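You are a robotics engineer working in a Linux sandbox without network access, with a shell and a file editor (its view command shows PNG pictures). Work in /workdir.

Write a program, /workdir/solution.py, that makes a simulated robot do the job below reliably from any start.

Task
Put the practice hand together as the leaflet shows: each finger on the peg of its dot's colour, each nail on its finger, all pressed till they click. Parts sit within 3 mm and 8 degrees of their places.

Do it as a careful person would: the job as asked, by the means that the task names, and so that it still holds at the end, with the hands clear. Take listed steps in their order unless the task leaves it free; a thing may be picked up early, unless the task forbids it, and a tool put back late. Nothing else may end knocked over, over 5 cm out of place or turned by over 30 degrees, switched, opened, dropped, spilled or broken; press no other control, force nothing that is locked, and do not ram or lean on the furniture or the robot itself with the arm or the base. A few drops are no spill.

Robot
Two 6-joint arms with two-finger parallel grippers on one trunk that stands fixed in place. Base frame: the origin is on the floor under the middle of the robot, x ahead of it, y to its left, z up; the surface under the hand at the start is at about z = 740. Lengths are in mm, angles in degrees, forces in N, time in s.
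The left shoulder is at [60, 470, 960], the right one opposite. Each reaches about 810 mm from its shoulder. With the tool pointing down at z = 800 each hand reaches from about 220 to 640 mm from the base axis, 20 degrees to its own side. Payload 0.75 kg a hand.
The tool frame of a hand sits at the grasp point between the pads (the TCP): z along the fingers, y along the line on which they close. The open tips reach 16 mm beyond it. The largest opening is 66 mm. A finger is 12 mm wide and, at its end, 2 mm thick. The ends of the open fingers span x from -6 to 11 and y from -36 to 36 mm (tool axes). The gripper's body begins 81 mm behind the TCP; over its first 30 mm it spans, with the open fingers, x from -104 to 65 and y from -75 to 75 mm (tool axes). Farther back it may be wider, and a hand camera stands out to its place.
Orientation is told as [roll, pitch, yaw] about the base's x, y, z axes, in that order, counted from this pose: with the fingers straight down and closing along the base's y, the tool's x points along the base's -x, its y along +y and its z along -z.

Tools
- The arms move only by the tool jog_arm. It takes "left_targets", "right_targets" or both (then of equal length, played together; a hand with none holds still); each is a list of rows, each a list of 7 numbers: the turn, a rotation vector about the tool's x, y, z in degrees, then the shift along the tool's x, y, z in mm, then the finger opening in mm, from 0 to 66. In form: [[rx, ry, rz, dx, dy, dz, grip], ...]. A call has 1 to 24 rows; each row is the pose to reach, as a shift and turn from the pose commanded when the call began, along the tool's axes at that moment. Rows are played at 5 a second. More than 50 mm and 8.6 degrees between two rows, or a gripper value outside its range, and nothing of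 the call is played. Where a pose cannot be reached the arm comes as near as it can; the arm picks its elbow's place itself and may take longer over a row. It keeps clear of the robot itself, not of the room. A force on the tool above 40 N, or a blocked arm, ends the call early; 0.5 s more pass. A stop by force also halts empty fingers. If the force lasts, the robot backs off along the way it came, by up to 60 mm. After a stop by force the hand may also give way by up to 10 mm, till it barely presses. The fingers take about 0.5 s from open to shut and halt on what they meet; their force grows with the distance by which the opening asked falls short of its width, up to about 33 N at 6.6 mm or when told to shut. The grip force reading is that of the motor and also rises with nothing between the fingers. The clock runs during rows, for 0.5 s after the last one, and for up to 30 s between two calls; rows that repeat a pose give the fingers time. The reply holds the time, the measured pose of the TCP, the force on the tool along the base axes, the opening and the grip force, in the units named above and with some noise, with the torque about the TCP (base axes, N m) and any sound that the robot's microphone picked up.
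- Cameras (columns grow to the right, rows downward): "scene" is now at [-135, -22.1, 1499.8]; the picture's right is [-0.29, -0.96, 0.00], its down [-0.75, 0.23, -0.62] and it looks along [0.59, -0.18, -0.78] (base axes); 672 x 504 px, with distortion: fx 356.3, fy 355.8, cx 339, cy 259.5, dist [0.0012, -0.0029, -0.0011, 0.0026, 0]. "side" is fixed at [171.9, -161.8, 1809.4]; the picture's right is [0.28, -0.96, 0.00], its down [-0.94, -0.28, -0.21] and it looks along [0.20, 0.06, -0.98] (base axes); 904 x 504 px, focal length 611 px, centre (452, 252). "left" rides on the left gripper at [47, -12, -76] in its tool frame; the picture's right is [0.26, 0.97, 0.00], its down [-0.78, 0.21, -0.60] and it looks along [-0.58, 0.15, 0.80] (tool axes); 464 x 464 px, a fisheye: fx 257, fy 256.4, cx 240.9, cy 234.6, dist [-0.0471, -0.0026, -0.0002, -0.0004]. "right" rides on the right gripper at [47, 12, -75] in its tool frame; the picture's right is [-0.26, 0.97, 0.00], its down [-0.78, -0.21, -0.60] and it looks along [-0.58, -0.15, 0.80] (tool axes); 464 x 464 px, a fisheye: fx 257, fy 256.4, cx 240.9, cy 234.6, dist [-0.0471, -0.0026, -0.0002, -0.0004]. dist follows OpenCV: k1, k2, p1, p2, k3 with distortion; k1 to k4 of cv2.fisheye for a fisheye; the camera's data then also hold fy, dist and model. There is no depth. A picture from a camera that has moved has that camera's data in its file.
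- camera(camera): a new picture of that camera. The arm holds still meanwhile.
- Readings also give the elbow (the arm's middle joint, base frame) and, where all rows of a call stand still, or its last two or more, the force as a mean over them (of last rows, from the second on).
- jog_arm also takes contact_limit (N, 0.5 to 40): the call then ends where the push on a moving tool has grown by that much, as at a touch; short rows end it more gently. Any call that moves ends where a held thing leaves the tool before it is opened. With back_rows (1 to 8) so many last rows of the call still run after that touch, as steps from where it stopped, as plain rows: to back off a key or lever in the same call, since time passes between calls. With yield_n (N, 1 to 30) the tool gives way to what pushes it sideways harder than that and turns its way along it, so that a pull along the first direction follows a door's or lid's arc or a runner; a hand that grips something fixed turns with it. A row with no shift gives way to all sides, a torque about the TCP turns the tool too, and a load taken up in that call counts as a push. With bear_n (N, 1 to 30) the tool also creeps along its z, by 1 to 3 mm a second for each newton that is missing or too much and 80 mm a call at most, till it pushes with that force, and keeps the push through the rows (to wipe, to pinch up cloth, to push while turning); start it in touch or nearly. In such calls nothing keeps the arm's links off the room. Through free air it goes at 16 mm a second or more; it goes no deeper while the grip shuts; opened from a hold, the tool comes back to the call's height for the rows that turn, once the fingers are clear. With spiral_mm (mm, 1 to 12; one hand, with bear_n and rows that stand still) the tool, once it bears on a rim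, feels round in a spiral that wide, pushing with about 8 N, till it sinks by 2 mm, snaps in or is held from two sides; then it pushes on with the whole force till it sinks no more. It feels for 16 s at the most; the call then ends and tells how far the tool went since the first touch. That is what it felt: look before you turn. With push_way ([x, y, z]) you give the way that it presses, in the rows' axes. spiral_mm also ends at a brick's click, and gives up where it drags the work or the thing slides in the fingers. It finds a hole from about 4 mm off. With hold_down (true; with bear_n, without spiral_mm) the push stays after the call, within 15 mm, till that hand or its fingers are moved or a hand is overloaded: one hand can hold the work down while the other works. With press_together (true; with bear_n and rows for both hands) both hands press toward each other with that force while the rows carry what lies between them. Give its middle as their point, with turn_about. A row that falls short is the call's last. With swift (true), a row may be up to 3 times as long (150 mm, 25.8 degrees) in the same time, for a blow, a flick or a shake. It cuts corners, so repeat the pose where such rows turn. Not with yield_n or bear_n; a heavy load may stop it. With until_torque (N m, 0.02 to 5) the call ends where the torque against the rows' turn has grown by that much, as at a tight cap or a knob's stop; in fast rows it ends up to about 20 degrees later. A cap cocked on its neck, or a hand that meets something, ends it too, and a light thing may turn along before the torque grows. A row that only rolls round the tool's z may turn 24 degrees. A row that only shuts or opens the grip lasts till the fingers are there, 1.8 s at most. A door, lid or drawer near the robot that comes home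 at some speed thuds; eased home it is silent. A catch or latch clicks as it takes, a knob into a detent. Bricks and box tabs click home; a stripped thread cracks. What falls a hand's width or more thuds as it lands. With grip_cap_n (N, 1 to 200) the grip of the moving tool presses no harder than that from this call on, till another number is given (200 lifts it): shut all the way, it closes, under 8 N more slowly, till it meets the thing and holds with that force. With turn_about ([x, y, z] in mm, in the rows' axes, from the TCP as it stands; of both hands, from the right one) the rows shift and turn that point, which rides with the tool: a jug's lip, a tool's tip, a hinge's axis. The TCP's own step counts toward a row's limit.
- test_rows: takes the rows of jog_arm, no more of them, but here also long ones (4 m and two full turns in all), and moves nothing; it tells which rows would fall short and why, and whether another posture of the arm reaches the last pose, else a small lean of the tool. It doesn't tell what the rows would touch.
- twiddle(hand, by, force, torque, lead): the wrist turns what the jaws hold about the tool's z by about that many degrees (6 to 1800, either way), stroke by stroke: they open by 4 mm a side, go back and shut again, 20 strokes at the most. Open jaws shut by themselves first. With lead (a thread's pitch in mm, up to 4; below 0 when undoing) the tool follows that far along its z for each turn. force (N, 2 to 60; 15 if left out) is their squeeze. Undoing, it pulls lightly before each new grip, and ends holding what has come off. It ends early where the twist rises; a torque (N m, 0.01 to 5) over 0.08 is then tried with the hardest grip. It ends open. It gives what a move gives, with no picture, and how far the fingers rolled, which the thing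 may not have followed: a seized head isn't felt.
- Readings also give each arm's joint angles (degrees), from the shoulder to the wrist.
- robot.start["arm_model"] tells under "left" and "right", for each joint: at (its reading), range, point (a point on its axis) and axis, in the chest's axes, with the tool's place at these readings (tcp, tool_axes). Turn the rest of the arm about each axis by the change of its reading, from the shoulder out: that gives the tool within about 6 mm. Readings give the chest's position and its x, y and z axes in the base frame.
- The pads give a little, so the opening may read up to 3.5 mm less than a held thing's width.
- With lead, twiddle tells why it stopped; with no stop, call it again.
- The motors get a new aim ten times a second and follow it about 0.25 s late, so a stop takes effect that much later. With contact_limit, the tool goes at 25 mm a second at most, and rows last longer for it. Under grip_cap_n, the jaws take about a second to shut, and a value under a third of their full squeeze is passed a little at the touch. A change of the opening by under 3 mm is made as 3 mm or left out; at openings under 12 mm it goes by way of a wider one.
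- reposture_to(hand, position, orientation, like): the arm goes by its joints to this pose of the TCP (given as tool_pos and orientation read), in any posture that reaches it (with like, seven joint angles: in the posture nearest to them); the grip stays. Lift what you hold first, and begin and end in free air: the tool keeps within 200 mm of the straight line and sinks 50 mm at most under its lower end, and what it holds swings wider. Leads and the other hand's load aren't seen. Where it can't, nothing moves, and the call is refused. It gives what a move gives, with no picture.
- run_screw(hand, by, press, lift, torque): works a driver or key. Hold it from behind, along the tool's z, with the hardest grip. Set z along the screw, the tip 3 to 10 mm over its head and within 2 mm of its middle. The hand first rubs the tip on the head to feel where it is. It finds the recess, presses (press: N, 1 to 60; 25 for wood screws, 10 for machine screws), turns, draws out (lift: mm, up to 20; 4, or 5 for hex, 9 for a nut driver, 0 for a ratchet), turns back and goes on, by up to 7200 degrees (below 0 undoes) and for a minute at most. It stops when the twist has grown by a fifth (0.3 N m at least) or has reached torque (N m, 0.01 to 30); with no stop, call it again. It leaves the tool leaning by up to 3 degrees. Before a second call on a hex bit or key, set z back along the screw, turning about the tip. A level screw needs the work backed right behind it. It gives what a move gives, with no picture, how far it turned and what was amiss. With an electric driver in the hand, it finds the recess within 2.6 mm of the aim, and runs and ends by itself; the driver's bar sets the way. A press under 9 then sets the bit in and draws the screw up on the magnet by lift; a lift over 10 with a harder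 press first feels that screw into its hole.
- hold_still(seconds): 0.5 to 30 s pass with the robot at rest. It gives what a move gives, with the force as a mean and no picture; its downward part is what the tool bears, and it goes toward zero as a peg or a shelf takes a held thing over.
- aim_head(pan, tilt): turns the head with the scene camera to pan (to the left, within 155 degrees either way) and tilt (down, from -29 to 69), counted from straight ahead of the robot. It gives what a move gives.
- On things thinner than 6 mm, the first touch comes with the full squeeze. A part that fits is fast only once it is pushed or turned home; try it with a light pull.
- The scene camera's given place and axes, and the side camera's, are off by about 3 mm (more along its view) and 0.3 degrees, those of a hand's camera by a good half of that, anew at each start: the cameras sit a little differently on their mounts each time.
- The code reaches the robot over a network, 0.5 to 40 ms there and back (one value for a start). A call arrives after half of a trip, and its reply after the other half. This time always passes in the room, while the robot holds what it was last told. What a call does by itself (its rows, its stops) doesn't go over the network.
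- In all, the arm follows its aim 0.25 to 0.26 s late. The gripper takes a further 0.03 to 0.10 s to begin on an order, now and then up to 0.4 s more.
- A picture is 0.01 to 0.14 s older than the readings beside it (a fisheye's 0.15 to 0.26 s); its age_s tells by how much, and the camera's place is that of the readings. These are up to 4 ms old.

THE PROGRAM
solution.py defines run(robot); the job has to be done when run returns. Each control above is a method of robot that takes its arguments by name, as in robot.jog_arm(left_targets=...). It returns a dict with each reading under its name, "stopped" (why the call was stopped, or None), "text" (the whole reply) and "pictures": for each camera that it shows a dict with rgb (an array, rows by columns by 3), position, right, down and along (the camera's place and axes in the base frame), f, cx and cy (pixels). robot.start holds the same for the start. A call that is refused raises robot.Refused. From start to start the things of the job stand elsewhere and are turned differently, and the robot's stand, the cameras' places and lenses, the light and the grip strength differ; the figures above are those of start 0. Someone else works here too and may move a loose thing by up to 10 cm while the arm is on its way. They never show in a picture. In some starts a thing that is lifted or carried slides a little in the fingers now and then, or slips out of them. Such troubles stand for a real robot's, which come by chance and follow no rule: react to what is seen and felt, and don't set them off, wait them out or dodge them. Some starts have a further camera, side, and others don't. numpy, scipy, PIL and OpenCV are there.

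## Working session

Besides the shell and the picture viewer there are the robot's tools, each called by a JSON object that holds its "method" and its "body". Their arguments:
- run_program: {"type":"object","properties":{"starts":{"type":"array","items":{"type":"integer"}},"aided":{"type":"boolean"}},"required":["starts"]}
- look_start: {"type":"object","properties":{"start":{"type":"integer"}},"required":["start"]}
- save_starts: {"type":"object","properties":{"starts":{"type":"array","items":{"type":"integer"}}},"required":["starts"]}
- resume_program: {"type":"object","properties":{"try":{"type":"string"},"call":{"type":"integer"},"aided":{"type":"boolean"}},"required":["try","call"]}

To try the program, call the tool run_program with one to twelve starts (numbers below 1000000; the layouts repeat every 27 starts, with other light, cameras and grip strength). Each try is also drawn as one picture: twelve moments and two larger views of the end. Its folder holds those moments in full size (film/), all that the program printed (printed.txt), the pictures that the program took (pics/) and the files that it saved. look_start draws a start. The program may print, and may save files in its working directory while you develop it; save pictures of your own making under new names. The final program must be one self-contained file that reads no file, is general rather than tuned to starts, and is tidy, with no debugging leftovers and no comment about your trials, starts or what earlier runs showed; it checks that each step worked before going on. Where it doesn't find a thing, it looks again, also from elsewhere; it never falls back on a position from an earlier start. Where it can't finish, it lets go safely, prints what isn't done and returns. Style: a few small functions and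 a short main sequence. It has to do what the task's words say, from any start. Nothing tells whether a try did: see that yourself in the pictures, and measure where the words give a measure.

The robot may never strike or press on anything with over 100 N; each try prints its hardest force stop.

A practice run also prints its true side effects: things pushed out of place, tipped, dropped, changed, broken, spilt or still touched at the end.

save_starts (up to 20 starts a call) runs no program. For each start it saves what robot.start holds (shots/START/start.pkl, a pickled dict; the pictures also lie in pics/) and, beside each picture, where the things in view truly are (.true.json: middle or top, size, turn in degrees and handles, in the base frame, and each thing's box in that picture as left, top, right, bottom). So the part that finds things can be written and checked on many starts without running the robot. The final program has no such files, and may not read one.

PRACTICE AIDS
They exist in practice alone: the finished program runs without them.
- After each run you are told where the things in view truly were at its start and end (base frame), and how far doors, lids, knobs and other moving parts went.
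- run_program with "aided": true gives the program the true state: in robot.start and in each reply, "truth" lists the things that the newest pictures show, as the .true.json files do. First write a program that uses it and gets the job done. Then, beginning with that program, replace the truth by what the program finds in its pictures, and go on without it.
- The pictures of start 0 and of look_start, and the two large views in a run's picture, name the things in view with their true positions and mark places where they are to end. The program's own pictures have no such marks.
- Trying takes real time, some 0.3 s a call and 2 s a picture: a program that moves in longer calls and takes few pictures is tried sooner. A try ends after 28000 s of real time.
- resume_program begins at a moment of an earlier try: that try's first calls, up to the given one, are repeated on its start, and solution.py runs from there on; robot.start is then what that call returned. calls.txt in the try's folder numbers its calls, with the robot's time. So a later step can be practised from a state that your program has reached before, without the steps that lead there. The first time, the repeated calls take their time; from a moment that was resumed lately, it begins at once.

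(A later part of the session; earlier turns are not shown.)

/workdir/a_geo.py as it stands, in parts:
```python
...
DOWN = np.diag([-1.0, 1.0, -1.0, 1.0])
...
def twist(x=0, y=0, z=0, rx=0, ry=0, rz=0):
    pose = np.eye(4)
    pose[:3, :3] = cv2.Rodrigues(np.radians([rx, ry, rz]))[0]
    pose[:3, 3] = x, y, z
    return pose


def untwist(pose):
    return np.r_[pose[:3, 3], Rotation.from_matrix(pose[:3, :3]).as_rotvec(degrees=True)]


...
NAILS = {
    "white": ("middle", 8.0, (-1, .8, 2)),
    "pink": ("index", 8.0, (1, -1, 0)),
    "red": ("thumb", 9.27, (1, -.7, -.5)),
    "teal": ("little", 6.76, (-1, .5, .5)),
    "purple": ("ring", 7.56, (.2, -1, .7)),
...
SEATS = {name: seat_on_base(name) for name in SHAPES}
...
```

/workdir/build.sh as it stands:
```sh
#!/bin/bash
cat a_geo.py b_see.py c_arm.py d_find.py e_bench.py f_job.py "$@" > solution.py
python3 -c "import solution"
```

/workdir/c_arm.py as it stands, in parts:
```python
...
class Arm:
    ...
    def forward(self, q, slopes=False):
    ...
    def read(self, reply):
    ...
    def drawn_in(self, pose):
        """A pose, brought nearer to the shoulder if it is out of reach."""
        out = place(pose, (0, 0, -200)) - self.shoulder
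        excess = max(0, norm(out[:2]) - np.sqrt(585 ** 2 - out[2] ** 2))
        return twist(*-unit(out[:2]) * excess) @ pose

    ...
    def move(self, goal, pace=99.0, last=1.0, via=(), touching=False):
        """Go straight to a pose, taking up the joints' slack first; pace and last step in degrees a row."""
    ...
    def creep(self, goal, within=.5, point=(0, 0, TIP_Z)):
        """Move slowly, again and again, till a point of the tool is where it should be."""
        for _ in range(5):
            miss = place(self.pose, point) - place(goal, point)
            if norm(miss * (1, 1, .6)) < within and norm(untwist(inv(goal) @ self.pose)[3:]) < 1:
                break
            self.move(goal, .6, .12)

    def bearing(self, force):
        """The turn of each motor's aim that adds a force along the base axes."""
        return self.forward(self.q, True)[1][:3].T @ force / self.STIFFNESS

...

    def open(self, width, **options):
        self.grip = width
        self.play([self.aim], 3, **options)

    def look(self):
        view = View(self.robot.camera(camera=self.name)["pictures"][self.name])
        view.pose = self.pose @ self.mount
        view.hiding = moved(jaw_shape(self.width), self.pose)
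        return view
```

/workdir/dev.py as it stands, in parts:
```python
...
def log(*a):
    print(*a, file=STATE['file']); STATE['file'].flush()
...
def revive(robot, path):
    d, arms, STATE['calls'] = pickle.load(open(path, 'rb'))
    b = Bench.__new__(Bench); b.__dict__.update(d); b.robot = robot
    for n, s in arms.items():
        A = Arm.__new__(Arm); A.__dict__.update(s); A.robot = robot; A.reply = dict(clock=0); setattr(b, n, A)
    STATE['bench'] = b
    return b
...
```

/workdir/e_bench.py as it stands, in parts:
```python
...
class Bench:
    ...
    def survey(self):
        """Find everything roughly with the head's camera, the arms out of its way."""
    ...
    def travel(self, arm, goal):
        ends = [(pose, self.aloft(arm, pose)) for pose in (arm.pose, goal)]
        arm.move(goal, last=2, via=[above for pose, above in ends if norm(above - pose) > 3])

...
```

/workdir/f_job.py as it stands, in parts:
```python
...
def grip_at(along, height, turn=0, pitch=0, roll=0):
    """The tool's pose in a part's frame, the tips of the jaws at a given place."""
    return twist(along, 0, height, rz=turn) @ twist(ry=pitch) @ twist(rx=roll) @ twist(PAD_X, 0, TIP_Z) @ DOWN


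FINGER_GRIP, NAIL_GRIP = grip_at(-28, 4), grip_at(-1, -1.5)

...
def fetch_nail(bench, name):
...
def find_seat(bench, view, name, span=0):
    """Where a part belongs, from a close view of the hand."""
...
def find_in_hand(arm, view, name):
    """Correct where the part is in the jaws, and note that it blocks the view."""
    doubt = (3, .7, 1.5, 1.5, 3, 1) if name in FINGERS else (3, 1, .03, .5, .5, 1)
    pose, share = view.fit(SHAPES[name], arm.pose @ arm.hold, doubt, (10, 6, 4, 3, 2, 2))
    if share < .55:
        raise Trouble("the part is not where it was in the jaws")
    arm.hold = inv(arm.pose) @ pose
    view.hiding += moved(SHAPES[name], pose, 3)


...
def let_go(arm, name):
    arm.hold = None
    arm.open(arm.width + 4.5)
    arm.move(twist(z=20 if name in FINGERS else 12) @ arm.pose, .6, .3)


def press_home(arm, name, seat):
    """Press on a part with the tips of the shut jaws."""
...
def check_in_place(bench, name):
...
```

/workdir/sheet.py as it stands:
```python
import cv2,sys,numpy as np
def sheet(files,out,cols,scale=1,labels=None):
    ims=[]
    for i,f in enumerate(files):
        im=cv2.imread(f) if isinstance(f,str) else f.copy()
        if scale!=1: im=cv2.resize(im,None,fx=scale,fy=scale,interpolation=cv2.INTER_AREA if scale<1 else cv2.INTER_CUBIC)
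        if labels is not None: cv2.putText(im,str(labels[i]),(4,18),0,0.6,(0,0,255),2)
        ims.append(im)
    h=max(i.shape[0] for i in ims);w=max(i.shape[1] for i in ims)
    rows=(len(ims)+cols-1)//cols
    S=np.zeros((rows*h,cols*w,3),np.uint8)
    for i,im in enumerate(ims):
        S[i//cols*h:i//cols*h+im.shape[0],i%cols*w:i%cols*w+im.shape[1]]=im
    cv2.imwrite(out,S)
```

```bash
cd /workdir && grep -v "find_seat\|find_in_hand" runs/027_start0/log.txt | cut -c1-400
```

```text
   [0] survey base 0.94 n252 [ 0.36  1.31 -0.    0.02  0.02 -0.12]
fetch_nail white call 408 clock 772.4 real 5
   [1] find_holder other 0.93 n271 [ 0.44  1.1   0.18 -0.33 -0.17  0.08]
   [2] find_holder other 0.93 n299 [ 0.77  0.12  0.04 -0.31 -0.14 -0.09]
   [3] find_holder other 0.90 n295 [ 1.17  0.8  -0.36 -0.4  -0.17  0.1 ]
take_hold right call 414 clock 781.2 real 12
   width 14.8 off [-0.95  0.15  0.47 -0.13 -0.18  0.36]
      miss [ 2.96 -1.18 32.04 -0.64 -0.7  -0.62]
      miss [ 1.05  0.26 13.07  0.24 -0.12  0.28]
TRY 0 -0.5 0 hold [ 0.21 -0.25  0.47 -0.13 -0.16  0.3 ]
    7.5 [ 0.66  0.76  7.95  0.12 -0.24 -0.13] [-0.9  0.   1.4]
    5 [ 0.34  1.38  5.95  0.32 -0.23 -0.13] [0.4 0.1 8.5]
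      f 6 [ 0.36  1.43  5.84  0.23 -0.33 -0.03] [ 0.9  0.7 12.5]
      f 12 [ 0.36  1.53  5.84  0.23 -0.33 -0.03] [ 0.8  1.5 18.6]
      f 12 [ 0.36  1.54  5.84  0.22 -0.33 -0.13] [-1.4 -1.3 18.6]
      f 18 [ 0.36  1.54  5.74  0.22 -0.33 -0.13] [ 0.  -0.7 24.1]
      f 18 [ 0.36  1.54  5.64  0.22 -0.34 -0.13] [-0.7 -0.7 25.2]
      up 6 [ 0.96  2.19  5.86  0.22 -0.13 -0.03] [-0.7 -1.2  1.3]
      up 10 [ 2.08  2.68  9.83  0.23 -0.33 -0.12] [-0.1  0.4 -3.2]
      miss [ 1.65  3.16  9.59  0.22 -0.34 -0.51]
TRY 0 -1.5 0 hold [ 0.32 -0.14  0.47 -0.13 -0.14  0.28]
    7.5 [ 0.41  1.08  8.93  0.41 -0.13 -0.51] [1.2 0.6 0.6]
    5 [-2.09 -0.26  5.22  0.02 -0.26  0.07] [ 1.2 -0.2  2.3]
      f 6 [-1.83 -0.2   4.89 -0.08 -0.47 -0.03] [ 1.8  1.5 10.3]
      f 12 [-1.68  0.12  4.67  0.03 -0.67 -0.13] [ 2.1  1.7 19.4]
      f 12 [-1.68  0.12  4.67  0.03 -0.67 -0.13] [ 2.   0.9 19.6]
      f 18 [-1.66  0.21  4.56  0.04 -0.77 -0.13] [ 0.1 -0.1 23.6]
      f 18 [-1.65  0.11  4.56  0.03 -0.77 -0.23] [ 0.3  0.6 25.6]
      up 6 [-1.18 -0.87  4.37 -0.    0.14 -0.02] [-2.4 -2.4  1. ]
      up 10 [-0.84  0.31  8.42 -0.08 -0.26 -0.02] [ 0.8  0.6 -3.8]
      miss [-0.6   0.15  8.33 -0.1  -0.22 -0.04]
TRY 0 0.5 0 hold [ 0.19 -0.27  0.47 -0.12 -0.13  0.33]
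    7.5 [ 1.71  0.11  7.33  0.3  -0.19 -0.24] [-0.2 -0.3 -0.2]
    5 [ 2.13  0.47  5.51  0.21 -0.3  -0.14] [-2.2 -3.3  4.4]
      f 6 [ 2.22  0.58  5.31  0.21 -0.3  -0.14] [-0.9 -2.  13. ]
      f 12 [ 2.22  0.64  5.31  0.11 -0.31 -0.04] [-4.4 -2.7 18.7]
      f 12 [ 2.22  0.64  5.31  0.11 -0.31 -0.04] [-3.9 -2.5 18.4]
      f 18 [ 1.68  0.78  4.32  0.   -0.21 -0.04] [-3.1 -2.1 23.2]
      f 18 [ 1.68  0.78  4.32  0.   -0.21 -0.04] [-2.5 -1.4 26.1]
      up 6 [ 3.    1.65  6.33  0.2  -0.1  -0.23] [-0.9 -0.6 -2.7]
      up 10 [ 3.22  2.4   9.41  0.32 -0.28 -0.03] [ 3.   2.1 -1.2]
      miss [ 3.5   2.91  9.73  0.34 -0.27 -0.39]
TRY 0 -0.5 1 hold [ 0.19 -0.14  0.47 -0.11 -0.13  0.35]
    7.5 [-0.47  1.13  7.66  0.13 -0.09 -0.1 ] [-0.5 -0.3 -1. ]
    5 [ 1.14  2.44  6.03  0.34 -0.27 -0.  ] [-0.3 -0.3  1.8]
      f 6 [ 0.62  2.21  5.05  0.33 -0.17 -0.  ] [2.3 1.5 8.1]
      f 12 [ 0.7   2.19  4.86  0.53 -0.06 -0.  ] [-0.3 -0.5 18.6]
      f 12 [ 0.7   2.19  4.86  0.53 -0.06 -0.1 ] [-0.8  0.7 19.1]
      f 18 [ 0.72  2.41  4.65  0.63 -0.15 -0.1 ] [ 0.5  1.4 25.6]
      f 18 [ 0.72  2.41  4.55  0.63 -0.15 -0.1 ] [-0.1  1.  24.5]
      up 6 [ 1.34  2.68  5.37  0.32  0.03 -0.1 ] [-2.4 -2.6  0.3]
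      up 10 [ 2.96  4.49 10.91  0.46 -0.36 -0.09] [ 2.5  1.7 -2.9]
      miss [ 2.83  4.44 10.94  0.42 -0.41 -0.26]
TRY 0 -0.5 -1 hold [ 0.19 -0.19  0.47 -0.1  -0.13  0.42]
    7.5 [-1.23 -0.39  7.73  0.18  0.17  0.13] [1.5 1.3 0.2]
    5 [-1.74 -2.25  4.67 -0.35  0.42 -0.28] [-5.2 -3.1  5.4]
      f 6 [-1.78 -2.23  4.68 -0.36  0.52 -0.48] [-0.5 -1.3  7.7]
      f 12 [-1.7  -2.28  4.49 -0.27  0.63 -0.68] [-0.3 -0.7 16.2]
      f 12 [-1.73 -2.27  4.5  -0.27  0.73 -0.68] [ 0.   0.3 17. ]
      f 18 [-1.69 -2.27  4.43 -0.38  0.93 -0.97] [-0.4 -0.3 20.8]
      f 18 [-1.69 -2.27  4.43 -0.38  0.93 -0.97] [-1.5 -1.5 25. ]
      up 6 [-2.15 -1.58  5.62 -0.23  0.03 -0.19] [ 3.   2.1 -2.8]
      up 10 [-3.35 -3.65  8.7  -0.36  0.63 -0.57] [ 1.5  0.7 -3.1]
      miss [-3.36 -3.7   8.51 -0.35  0.58 -0.58]
TRY 0 -2.5 0 hold [ 0.29 -0.33  0.47 -0.1  -0.13  0.61]
    7.5 [-2.29 -0.49  7.51 -0.1  -0.11 -0.18] [-1.8 -1.8 -0.3]
    5 [-1.99  0.59  5.6   0.2  -0.19 -0.18] [-1.4 -1.2  1.8]
      f 6 [-2.85 -0.07  4.14  0.08  0.1  -0.19] [3.2 3.5 8.7]
      f 12 [-2.87 -0.09  3.95  0.27  0.22 -0.39] [ 2.3  1.3 17.2]
      f 12 [-2.77 -0.09  3.95  0.27  0.22 -0.39] [ 2.5  0.4 16.3]
      f 18 [-2.54 -0.64  3.45  0.37  0.22 -0.49] [ 1.6  0.6 18.9]
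      f 18 [-2.54 -0.64  3.45  0.37  0.22 -0.49] [ 1.4  0.9 19.8]
      up 6 [-1.34  0.03  6.42  0.09  0.   -0.48] [ 2.5  1.7 -2.4]
      up 10 [-3.37 -1.5   9.87 -0.12  0.3   0.13] [ 3.4  2.4 -2.6]
      miss [-3.29 -1.86  9.96 -0.12  0.31  0.02]
TRY 0 1.5 0 hold [ 0.2  -0.35  0.47 -0.09 -0.13  0.67]
    7.5 [ 1.41  0.3   7.61  0.11  0.03 -0.18] [-2.2 -1.9  1.6]
    5 [ 1.63  0.69  6.    0.11 -0.07 -0.18] [-0.9 -1.2  1.6]
      f 6 [ 0.9   0.1   4.12 -0.11  0.11 -0.29] [-0.2 -2.3  6.8]
      f 12 [ 0.97  0.05  4.03 -0.02  0.22 -0.38] [-0.7 -0.6 16.4]
      f 12 [ 0.87  0.04  4.03 -0.02  0.22 -0.38] [ 1.1  0.6 15.2]
      f 18 [ 0.44  0.12  3.34 -0.02  0.31 -0.39] [ 3.   2.6 20.7]
      f 18 [ 0.47  0.11  3.23 -0.02  0.21 -0.39] [ 1.9  0.2 24. ]
      up 6 [-0.36 -1.65  6.34 -0.11  0.21  0.02] [ 2.5  2.5 -3.2]
      up 10 [-1.3  -1.16 10.64 -0.11  0.21 -0.08] [-0.5  0.6 -2.7]
      miss [-1.25 -0.93 10.35 -0.12  0.22 -0.07]
TRY 0 -0.5 2 hold [ 0.2  -0.39  0.47 -0.08 -0.15  0.83]
    7.5 [-0.1   2.33  7.5   0.1  -0.07  0.02] [-2.  -1.2 -0.2]
    5 [-0.66  1.6   4.   -0.11 -0.09  0.01] [-1.  -1.2  1. ]
      f 6 [-0.68  1.51  3.81 -0.12  0.01  0.01] [ 0.6 -1.6  9.7]
      f 12 [-0.71  1.59  3.72  0.08  0.13 -0.08] [-0.7  0.3 17.1]
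      f 12 [-0.71  1.59  3.72  0.08  0.13 -0.08] [-0.6  0.9 16.5]
      f 18 [-0.74  1.5   3.64  0.07  0.23 -0.28] [ 0.4 -0.8 19.9]
      f 18 [-0.74  1.5   3.64  0.07  0.23 -0.28] [ 0.4  0.  20.6]
      up 6 [-1.96  1.13  6.25 -0.04  0.32 -0.18] [ 2.3  1.6 -2.6]
      up 10 [-2.05  1.21  9.34 -0.13  0.22 -0.17] [ 0.8  0.6 -3.1]
      miss [-2.41  1.43  9.69 -0.1   0.24 -0.28]
TRY 0 -0.5 -2 hold [ 0.25 -0.27  0.47 -0.08 -0.13  0.77]
    7.5 [-1.05 -2.51  7.07  0.02  0.04 -0.09] [-2.1 -0.4 -0.1]
    5 [-0.66 -2.32  6.47 -0.08  0.03 -0.09] [-2.4 -2.2  1.5]
      f 6 [-1.93 -3.43  4.02 -0.31  0.41 -0.09] [1.2 1.  5.2]
      f 12 [-1.93 -3.43  3.92 -0.31  0.41 -0.19] [ 2.6  2.2 15.1]
      f 12 [-1.95 -3.48  3.93 -0.22  0.52 -0.39] [ 1.8  0.9 12.9]
      f 18 [-1.95 -3.48  3.83 -0.22  0.52 -0.39] [ 3.1  2.2 22.1]
      f 18 [-1.95 -3.48  3.83 -0.22  0.52 -0.39] [ 3.   2.8 22.5]
      up 6 [-1.65 -4.05  6.26  0.03 -0.06  0.  ] [ 2.9  3.6 -1.5]
      up 10 [-2.15 -3.39 10.69  0.12  0.16  0.02] [ 0.2  0.7 -3.3]
      miss [-1.86 -3.75 10.73  0.05  0.15  0.19]
TRY 0 -0.5 0 hold [ 0.18 -0.37  0.47 -0.08 -0.15  0.83]
    7.5 [-0.61 -0.06  8.1  -0.05  0.04  0.09] [-1.2  0.8 -0.2]
    5 [-0.04  0.62  6.16  0.27 -0.23  0.08] [0.3 0.7 2.2]
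      f 6 [-1.83 -0.74  3.29  0.05 -0.06 -0.03] [0.7 0.3 5.3]
      f 12 [-2.24 -1.01  0.7  -0.07  0.03 -0.13] [2.7 1.7 7.9]
      up 3 [-2.38 -0.91  3.42 -0.17  0.13 -0.13] [ 0.4  1.8 -1.9]
      up 6 [-2.32 -0.54  7.68  0.05 -0.15 -0.12] [ 1.8  3.5 -2.6]
      up 10 [-3.32 -0.54 10.72  0.04  0.15 -0.01] [-0.4  0.5 -2.7]
      miss [-3.35 -0.68 10.64  0.03  0.09 -0.2 ]
TRY 1 1.5 1 hold [ 0.19 -0.4   0.47 -0.07 -0.16  0.95]
    7.5 [ 1.18  1.65  6.94  0.02  0.29 -0.2 ] [-1.9 -1.   0.7]
    5 [ 1.97  1.74  5.81  0.05 -0.01  0.1 ] [-0.4  0.8  1.7]
   spiral [ 3.49 10.73 -0.08 -0.8   0.42  0.41] [-4.2 -0.9 14.4] ['clock: 1057.9', 'the right tool went since the first touch: [1.9, 8.9, -3.8]']
      up 3 [ 3.42 10.61  0.14  0.05 -0.21  0.3 ] [1.  3.1 2.6]
      up 6 [ 3.23  9.85  0.36  0.14 -0.1   0.2 ] [ 0.7  3.1 -2.1]
      up 10 [ 3.14  8.9   1.67 -0.06 -0.02  0.3 ] [-0.4  3.1 -3.4]
      free 14 [ 4.27 -6.02  6.96 -0.16  0.17 -0.2 ] [ 2.7  2.9 -3.5]
      free 10 [ 4.28 -3.51  7.4   0.07 -0.21 -0.1 ] [ 1.5  1.3 -2. ]
      miss [ 4.97 -0.44  7.48  0.13 -0.11 -1.56]
TRY 1 -2 -1.5 hold [ 0.04 -0.46  0.47 -0.07 -0.13  1.01]
    7.5 [-1.19 -1.02  6.86  0.17 -0.41  0.02] [-2.  -2.3  0. ]
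    5 [-1.24 -2.18  4.03  0.12  0.19 -0.28] [-2.9 -2.   5.2]
   spiral [-1.5  -1.44  0.21  0.79 -0.87 -0.19] [ 0.1 -1.1 11.2] ['clock: 1101.3', 'the right tool went since the first touch: [-0.3, 0.6, -3.7]']
      up 3 [-1.45 -1.32  0.23 -0.19  0.16 -0.28] [ 2.  -1.1 14.1]
      up 6 [-2.65 -2.69  0.88 -0.52  0.54 -0.38] [ 9.2  6.4 -3.2]
      up 10 [-3.68 -3.96  1.41 -0.73  0.72 -0.38] [ 9.8  6.4 -5. ]
      free 14 [-8.89 -0.91  5.21 -1.3   1.48  0.15] [ 1.8  2.  -2.5]
      free 10 [-4.07 -1.66  5.11 -0.73  0.82  0.13] [ 2.1  1.2 -1.1]
      miss [-2.3   1.22  5.03 -0.66  0.81 -0.69]
TRY 1 0 2.5 hold [ 0.16 -0.42  0.47 -0.07 -0.12  1.12]
    7.5 [-0.47  2.58  6.53  0.12  0.07  0.11] [ 0.9  1.2 -1.2]
    5 [-2.16  1.37  3.68 -0.22  0.44  0.1 ] [-7.5 -7.6 22.2]
   spiral [-2.49 -0.2   0.16 -1.04  0.17 -0.71] [-3.1 -6.   9.8] ['clock: 1143.5', 'the right tool went since the first touch: [-0.1, -1.6, -3.5]']
      up 3 [-2.51 -0.42  0.34  0.    0.05 -0.01] [3.3 2.6 0.4]
      up 6 [-2.85 -0.4   2.05 -0.31  0.12 -0.01] [ 1.2 -0.4 -2.7]
      up 10 [-6.33  0.15  3.82 -0.45  0.72  0.4 ] [ 0.7  0.8 -2.6]
      free 14 [-2.71  1.75  8.49 -0.31  0.54  0.51] [-0.9  0.  -3.1]
      free 10 [-1.29  1.38  7.55  0.11  0.17  0.21] [ 2.2  2.7 -2. ]
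```

```bash
cd /workdir && grep "find_seat middle\|find_seat base\|heard" runs/027_start0/log.txt | cut -c1-100; cat > zoom.py <<'E'
import sys,glob,cv2
from sheet import sheet
f=sorted(glob.glob(sys.argv[1]+'/ov_*.jpg'))
f=[x for x in f if eval(sys.argv[2],dict(i=int(x.split('ov_')[1][:3]),t=x.split('ov_')[1][4:-4]))]
x0,y0,x1,y1=eval(sys.argv[4]) if len(sys.argv)>4 else (300,280,600,680)
cols=int(sys.argv[3]);k=min(2,1800/cols/(x1-x0))
sheet([cv2.resize(cv2.imread(x)[y0:y1,x0:x1],None,fx=k,fy=k,interpolation=cv2.INTER_CUBIC) for x in f],'view/a.png',cols,1,[x.split('ov_')[1][:-4] for x in f])
E
python3 zoom.py runs/027_start0 'i in (4,5,6,7,8,9,11,13,14,15,16,17)' 4
```

```text
   [4] find_seat base 0.95 n387 [ 0.23 -0.49 -0.3   0.16 -0.08  0.36]
   [4] find_seat base 0.95 n386 [ 0.    0.   -0.01  0.14 -0.06 -0.  ]
   [4] find_seat middle 0.95 n56 [-0.05 -0.01  0.   -0.   -0.    0.23]
   [5] find_seat base 0.88 n364 [-0.18  0.04 -0.07  0.13 -0.07 -0.  ]
   [5] find_seat middle 0.82 n62 [-0.05 -0.08  0.01  0.01  0.    0.04]
   [6] find_seat base 0.89 n348 [ 0.29  0.05  0.2   0.15 -0.03 -0.  ]
   [6] find_seat middle 0.83 n59 [-0.03  0.02 -0.   -0.   -0.    0.46]
   [7] find_seat base 0.85 n353 [-0.03  0.07  0.16  0.16 -0.07  0.02]
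   [7] find_seat middle 0.78 n59 [-0.09 -0.04 -0.01  0.   -0.    0.41]
   [8] find_seat base 0.86 n375 [-0.17  0.01 -0.29  0.13 -0.07  0.02]
   [8] find_seat middle 0.74 n69 [-0.18  0.01 -0.02 -0.   -0.01  0.73]
   [9] find_seat base 0.84 n386 [ 0.09  0.08 -0.11  0.16 -0.02  0.02]
   [9] find_seat middle 0.75 n89 [-0.14  0.07 -0.02 -0.   -0.01  0.81]
   [10] find_seat base 0.84 n359 [-0.15 -0.22  0.09  0.13  0.03  0.  ]
   [10] find_seat middle 0.73 n59 [-0.1  -0.06 -0.01  0.   -0.01  0.62]
   [11] find_seat base 0.82 n349 [ 0.04  0.48 -0.06  0.12  0.01  0.02]
   [11] find_seat middle 0.76 n58 [-0.1  -0.13 -0.01  0.01 -0.01  0.64]
   [12] find_seat base 0.83 n351 [-0.07 -0.55  0.33  0.13 -0.01 -0.07]
   [12] find_seat middle 0.77 n59 [-0.09 -0.07 -0.01  0.   -0.01  0.56]
   [13] find_seat base 0.82 n336 [ 0.27  0.03 -0.34  0.1  -0.02  0.  ]
   [13] find_seat middle 0.76 n54 [-0.06 -0.   -0.02 -0.   -0.    0.72]
   [14] find_seat base 0.83 n364 [-0.13  0.04 -0.    0.16 -0.03  0.  ]
   [14] find_seat middle 0.80 n60 [-0.11 -0.06 -0.02  0.   -0.01  0.49]
   [15] find_seat base 0.84 n340 [-0.02  0.22 -0.01  0.17  0.01  0.06]
   [15] find_seat middle 0.75 n56 [-0.08 -0.03 -0.01  0.   -0.    0.5 ]
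   [16] find_seat base 0.84 n392 [-0.66 -1.19  0.03  0.11 -0.07  0.58]
   [16] find_seat middle 0.81 n68 [-0.05  0.01  0.   -0.   -0.    1.32]
   [17] find_seat base 0.81 n339 [-1.95 -1.46  0.04  0.03 -0.03  0.73]
   [17] find_seat middle 0.72 n56 [-0.04 -0.07 -0.01  0.    0.    1.29]
```

View /workdir/view/a.png

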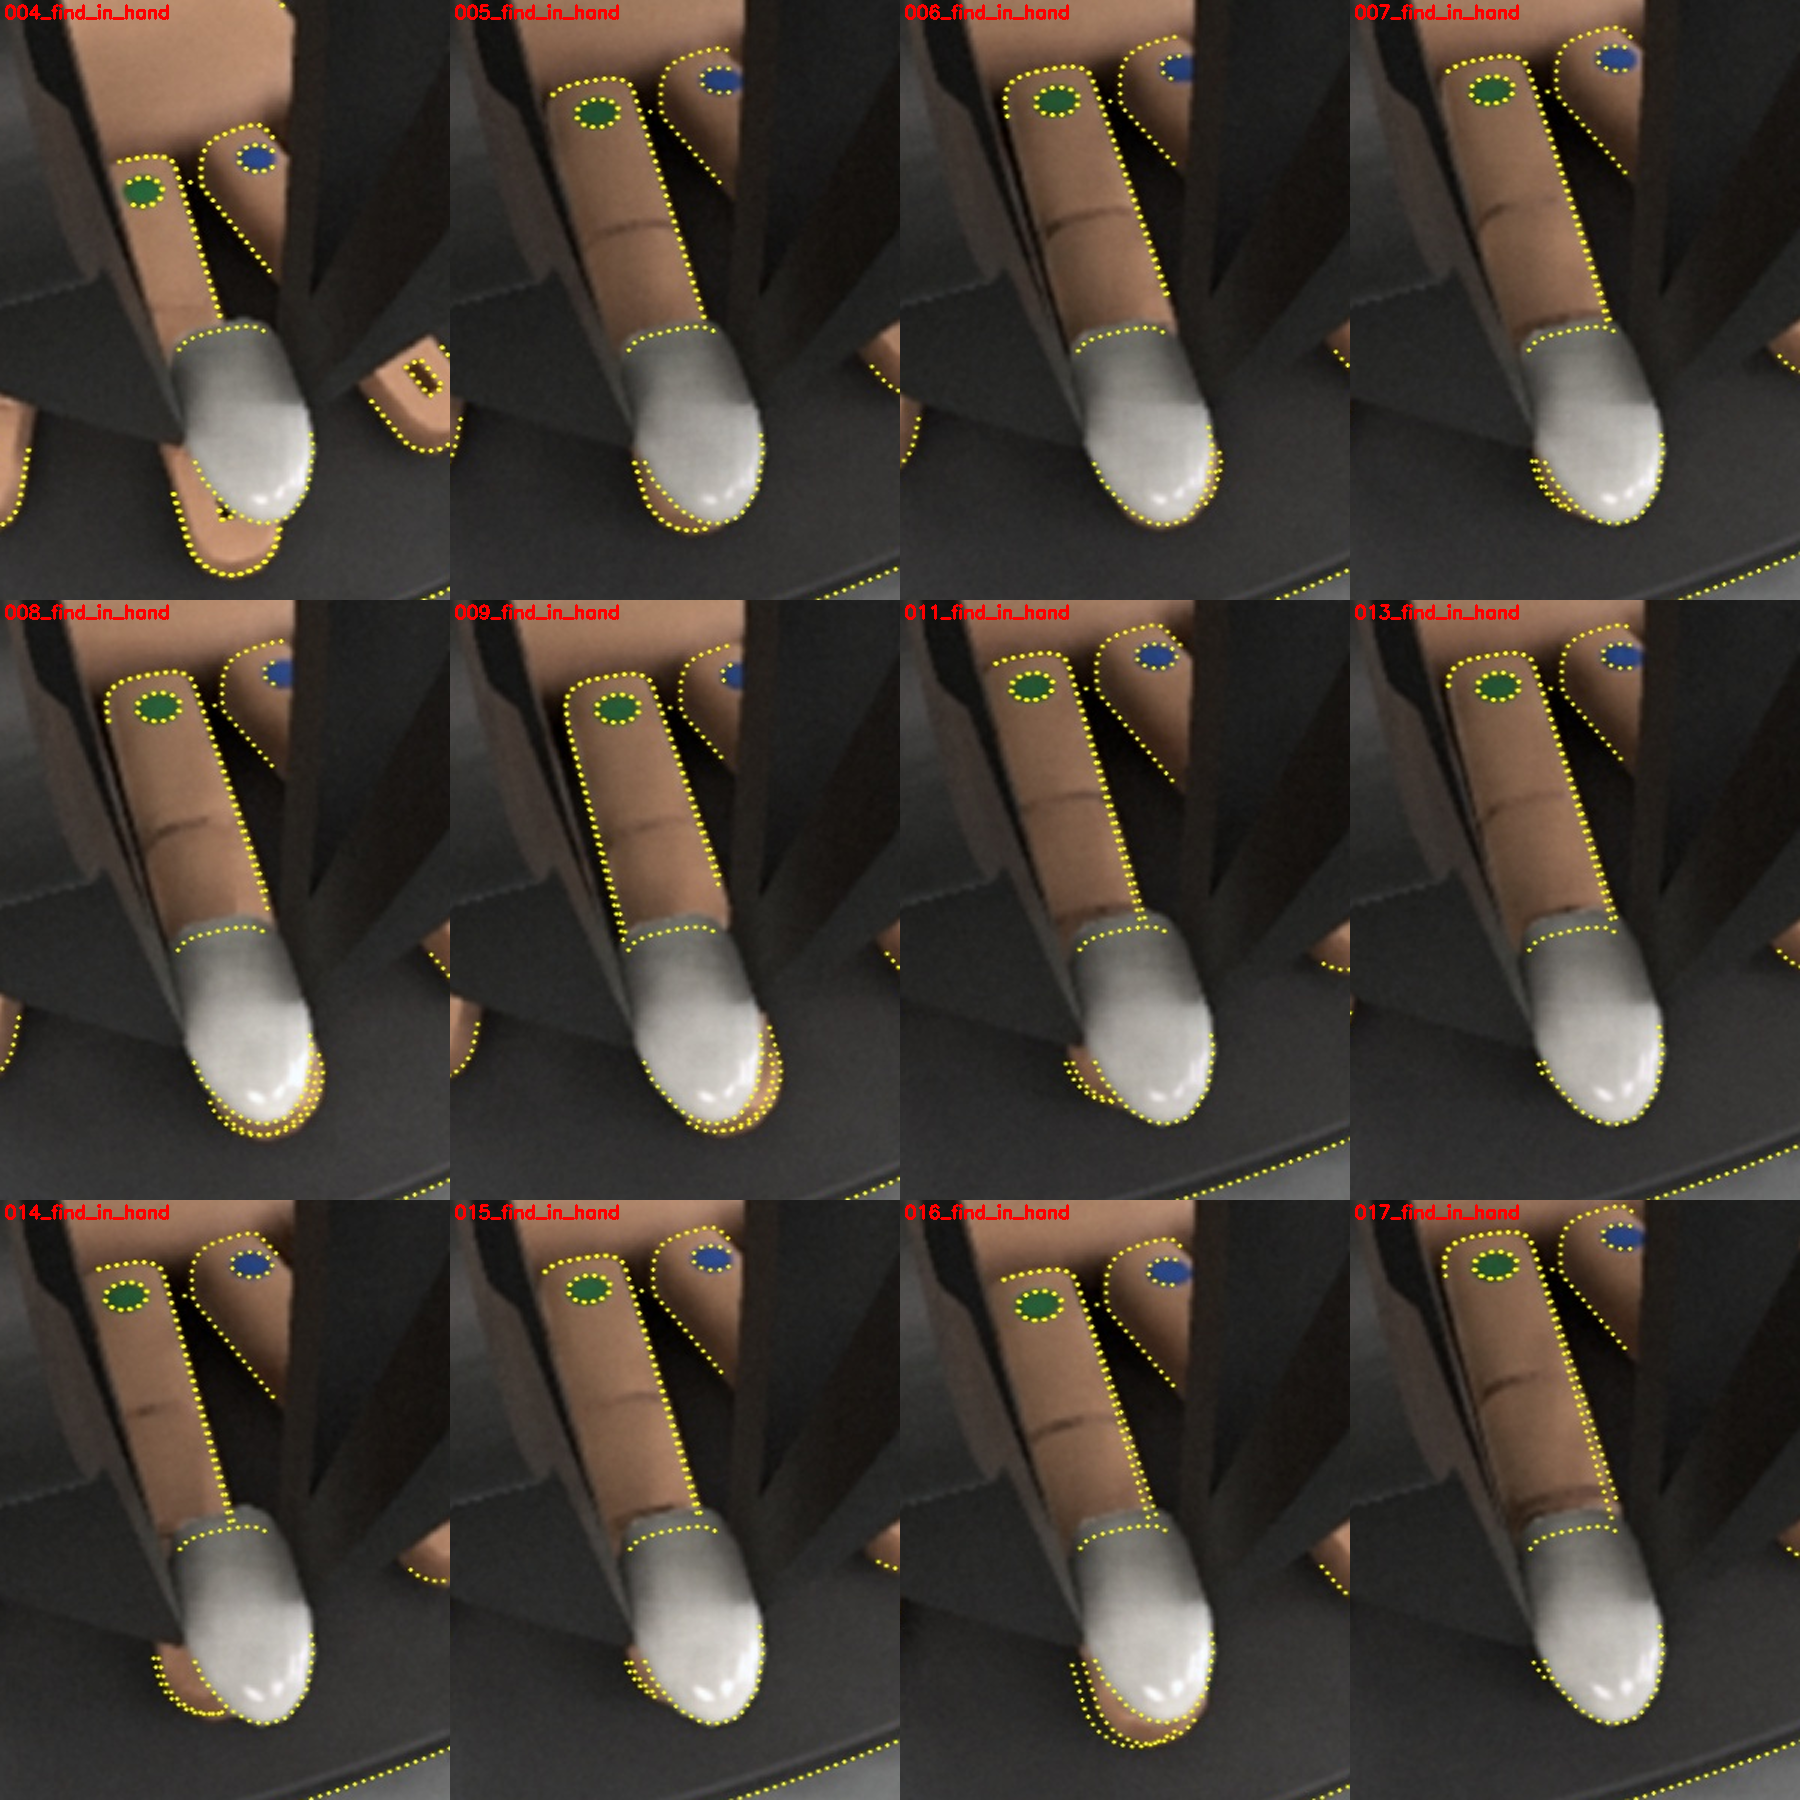

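```bash
cd /workdir && python3 - <<'E'
s=open('c_arm.py').read()
s=s.replace('''    def open(self, width''','''    def feel(self):
        """Bear down lightly and feel round for a hole."""
        rows = [[0, 0, 0, 0, 0, 0, self.grip]] * 3
        self.read(self.robot.jog_arm(**{self.name + "_targets": rows}, bear_n=7, spiral_mm=3))
        self.aim = self.q + self.lead + self.bearing((0, 0, -25))

    def settle(self):
        """Give the motors a known aim again, where the arm hangs in free air."""
        self.aim = self.q + self.lead
        pose = self.forward(self.aim) @ DOWN
        self.read(self.robot.reposture_to(
            hand=self.name, position=pose[:3, 3].tolist(), like=list(self.reply[self.name + "_joint angles"]),
            orientation=Rotation.from_matrix(pose[:3, :3]).as_euler("xyz", degrees=True).tolist()))

    def open(self, width''')
open('c_arm.py','w').write(s)
s=open('f_job.py').read()
s=s.replace("(3, 1, .03, .5, .5, 1)","(3, 1, .6, 1, 4, 1)").replace("grip_at(-1, -1.5)","grip_at(-1, -1)")
open('f_job.py','w').write(s)
E
cat > x9.py <<'E'
def main(robot):
    start = [s for s, x in (('0', 767), ('5', 686)) if abs(robot.start['clock'] - x) < 3][0]
    bench = revive(robot, f'/workdir/runs/025_start{start}/state_white.pkl'); bench.rack = None; STATE['resumed'] = True
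    arm = bench.right
    bench.survey()
    for name in NAILS:
        fetch_nail(bench, name)
        seat = bench.base @ SEATS[name]
        bench.travel(arm, arm.drawn_in(twist(z=28) @ seat @ inv(arm.hold)))
        view = arm.look(); find_in_hand(arm, view, name); seat = find_seat(bench, view, name, 14)
        arm.creep(twist(z=13) @ seat @ inv(arm.hold), 1)
        rel = lambda: untwist(inv(seat) @ arm.pose @ arm.hold)
        tries = [(1.5, 1), (-1.5, 1), (0, -1.7), (0, 0)] if name in ('white', 'pink') else [(0, 0), (0, 0)]
        for k, (dx, dy) in enumerate(tries):
            view = arm.look(); find_in_hand(arm, view, name); seat = find_seat(bench, view, name)
            log('TRY', name, dx, dy, 'hold', untwist(arm.hold @ NAIL_GRIP))
            arm.creep(seat @ twist(dx, dy, 8.5) @ inv(arm.hold), .4)
            log('   ', 8.5, rel(), arm.force)
            for h in (5.5, 3, 1):
                arm.move(seat @ twist(dx, dy, h) @ inv(arm.hold), .3, .15, touching=True)
                log('   ', h, rel(), arm.force)
                if rel()[2] > h + 2: break
            felt = rel()[2] > 3.5
            if felt:
                t = arm.reply['clock']; arm.feel()
                log('   spiral', round(arm.reply['clock'] - t, 1), rel(), arm.force, [l for l in arm.reply['text'].split('\n') if not l.startswith(('left', 'right', 'chest', 'head', 'clock'))])
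            view = arm.look(); find_in_hand(arm, view, name); seat = find_seat(bench, view, name)
            log('   seen', rel(), 'hold', untwist(arm.hold @ NAIL_GRIP))
            if k == len(tries) - 1 and rel()[2] < 4:
                let_go(arm, name)
                if felt: arm.settle()
                press_home(arm, name, seat)
                check_in_place(bench, name); bench.mounted.append(name)
                break
            for h in (5, 12):
                m = rel(); arm.move(seat @ twist(m[0], m[1], h) @ inv(arm.hold), .3, .15, touching=True); log('      up', h, rel(), arm.force)
            if felt:
                arm.settle(); log('      settled', rel(), arm.force, arm.q - arm.aim + arm.lead, arm.reply['clock'])
            arm.move(seat @ twist(0, 0, 10) @ inv(arm.hold), .3, .15); log('      free', 10, rel(), arm.force)
        else:
            return
E
./build.sh dev.py x9.py
```

```text
(no output)
```

{"method": "resume_program", "body": {"try": "025_start0", "call": 405, "aided": true}}

```text
start 0: the program ran to its end; ended at 1474 s after 332 calls; force stops 0; side effects: none; picture: runs/028_start0/film.png
truly, at the start (base frame, mm): practice thumb middle [382.0, 206.0, 748.0], turned -125.0 degrees; red false nail middle [409.0, -522.0, 768.0], turned -54.0 degrees; practice index finger middle [270.0, 56.0, 748.0], turned -163.0 degrees; pink false nail middle [454.0, -412.0, 768.0], turned -92.0 degrees; practice middle finger middle [381.0, 16.0, 748.0], turned -10.0 degrees; white false nail middle [423.0, -486.0, 768.0], turned -108.0 degrees; practice ring finger middle [505.0, 28.0, 748.0], turned 61.0 degrees; purple false nail middle [393.0, -559.0, 768.0], turned -124.0 degrees; practice little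 finger middle [536.0, 139.0, 748.0], turned 41.0 degrees; teal false nail middle [439.0, -448.0, 768.0], turned -140.0 degrees; practice hand base middle [470.0, -200.0, 766.0], turned -90.0 degrees; practice hand leaflet middle [727.0, -102.0, 873.0], turned -89.0 degrees
truly, at the end (base frame, mm): practice thumb middle [489.0, -118.0, 762.0], turned -93.0 degrees; red false nail middle [477.0, -94.0, 764.0], turned -93.0 degrees; practice index finger middle [422.0, -160.0, 762.0], turned -93.0 degrees; pink false nail middle [391.0, -147.0, 764.0], turned -93.0 degrees; practice middle finger middle [408.0, -192.0, 762.0], turned -93.0 degrees; white false nail middle [368.0, -187.0, 764.0], turned -93.0 degrees; practice ring finger middle [413.0, -226.0, 762.0], turned -91.0 degrees; purple false nail middle [377.0, -232.0, 764.0], turned -92.0 degrees; practice little finger middle [431.0, -255.0, 762.0], turned -91.0 degrees; teal false nail middle [406.0, -268.0, 764.0], turned -91.0 degrees; practice hand base middle [472.0, -198.0, 766.0], turned -91.0 degrees; nail holder middle [431.0, -488.0, 755.0], turned -112.0 degrees; practice hand leaflet middle [727.0, -102.0, 873.0], turned -89.0 degrees
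```

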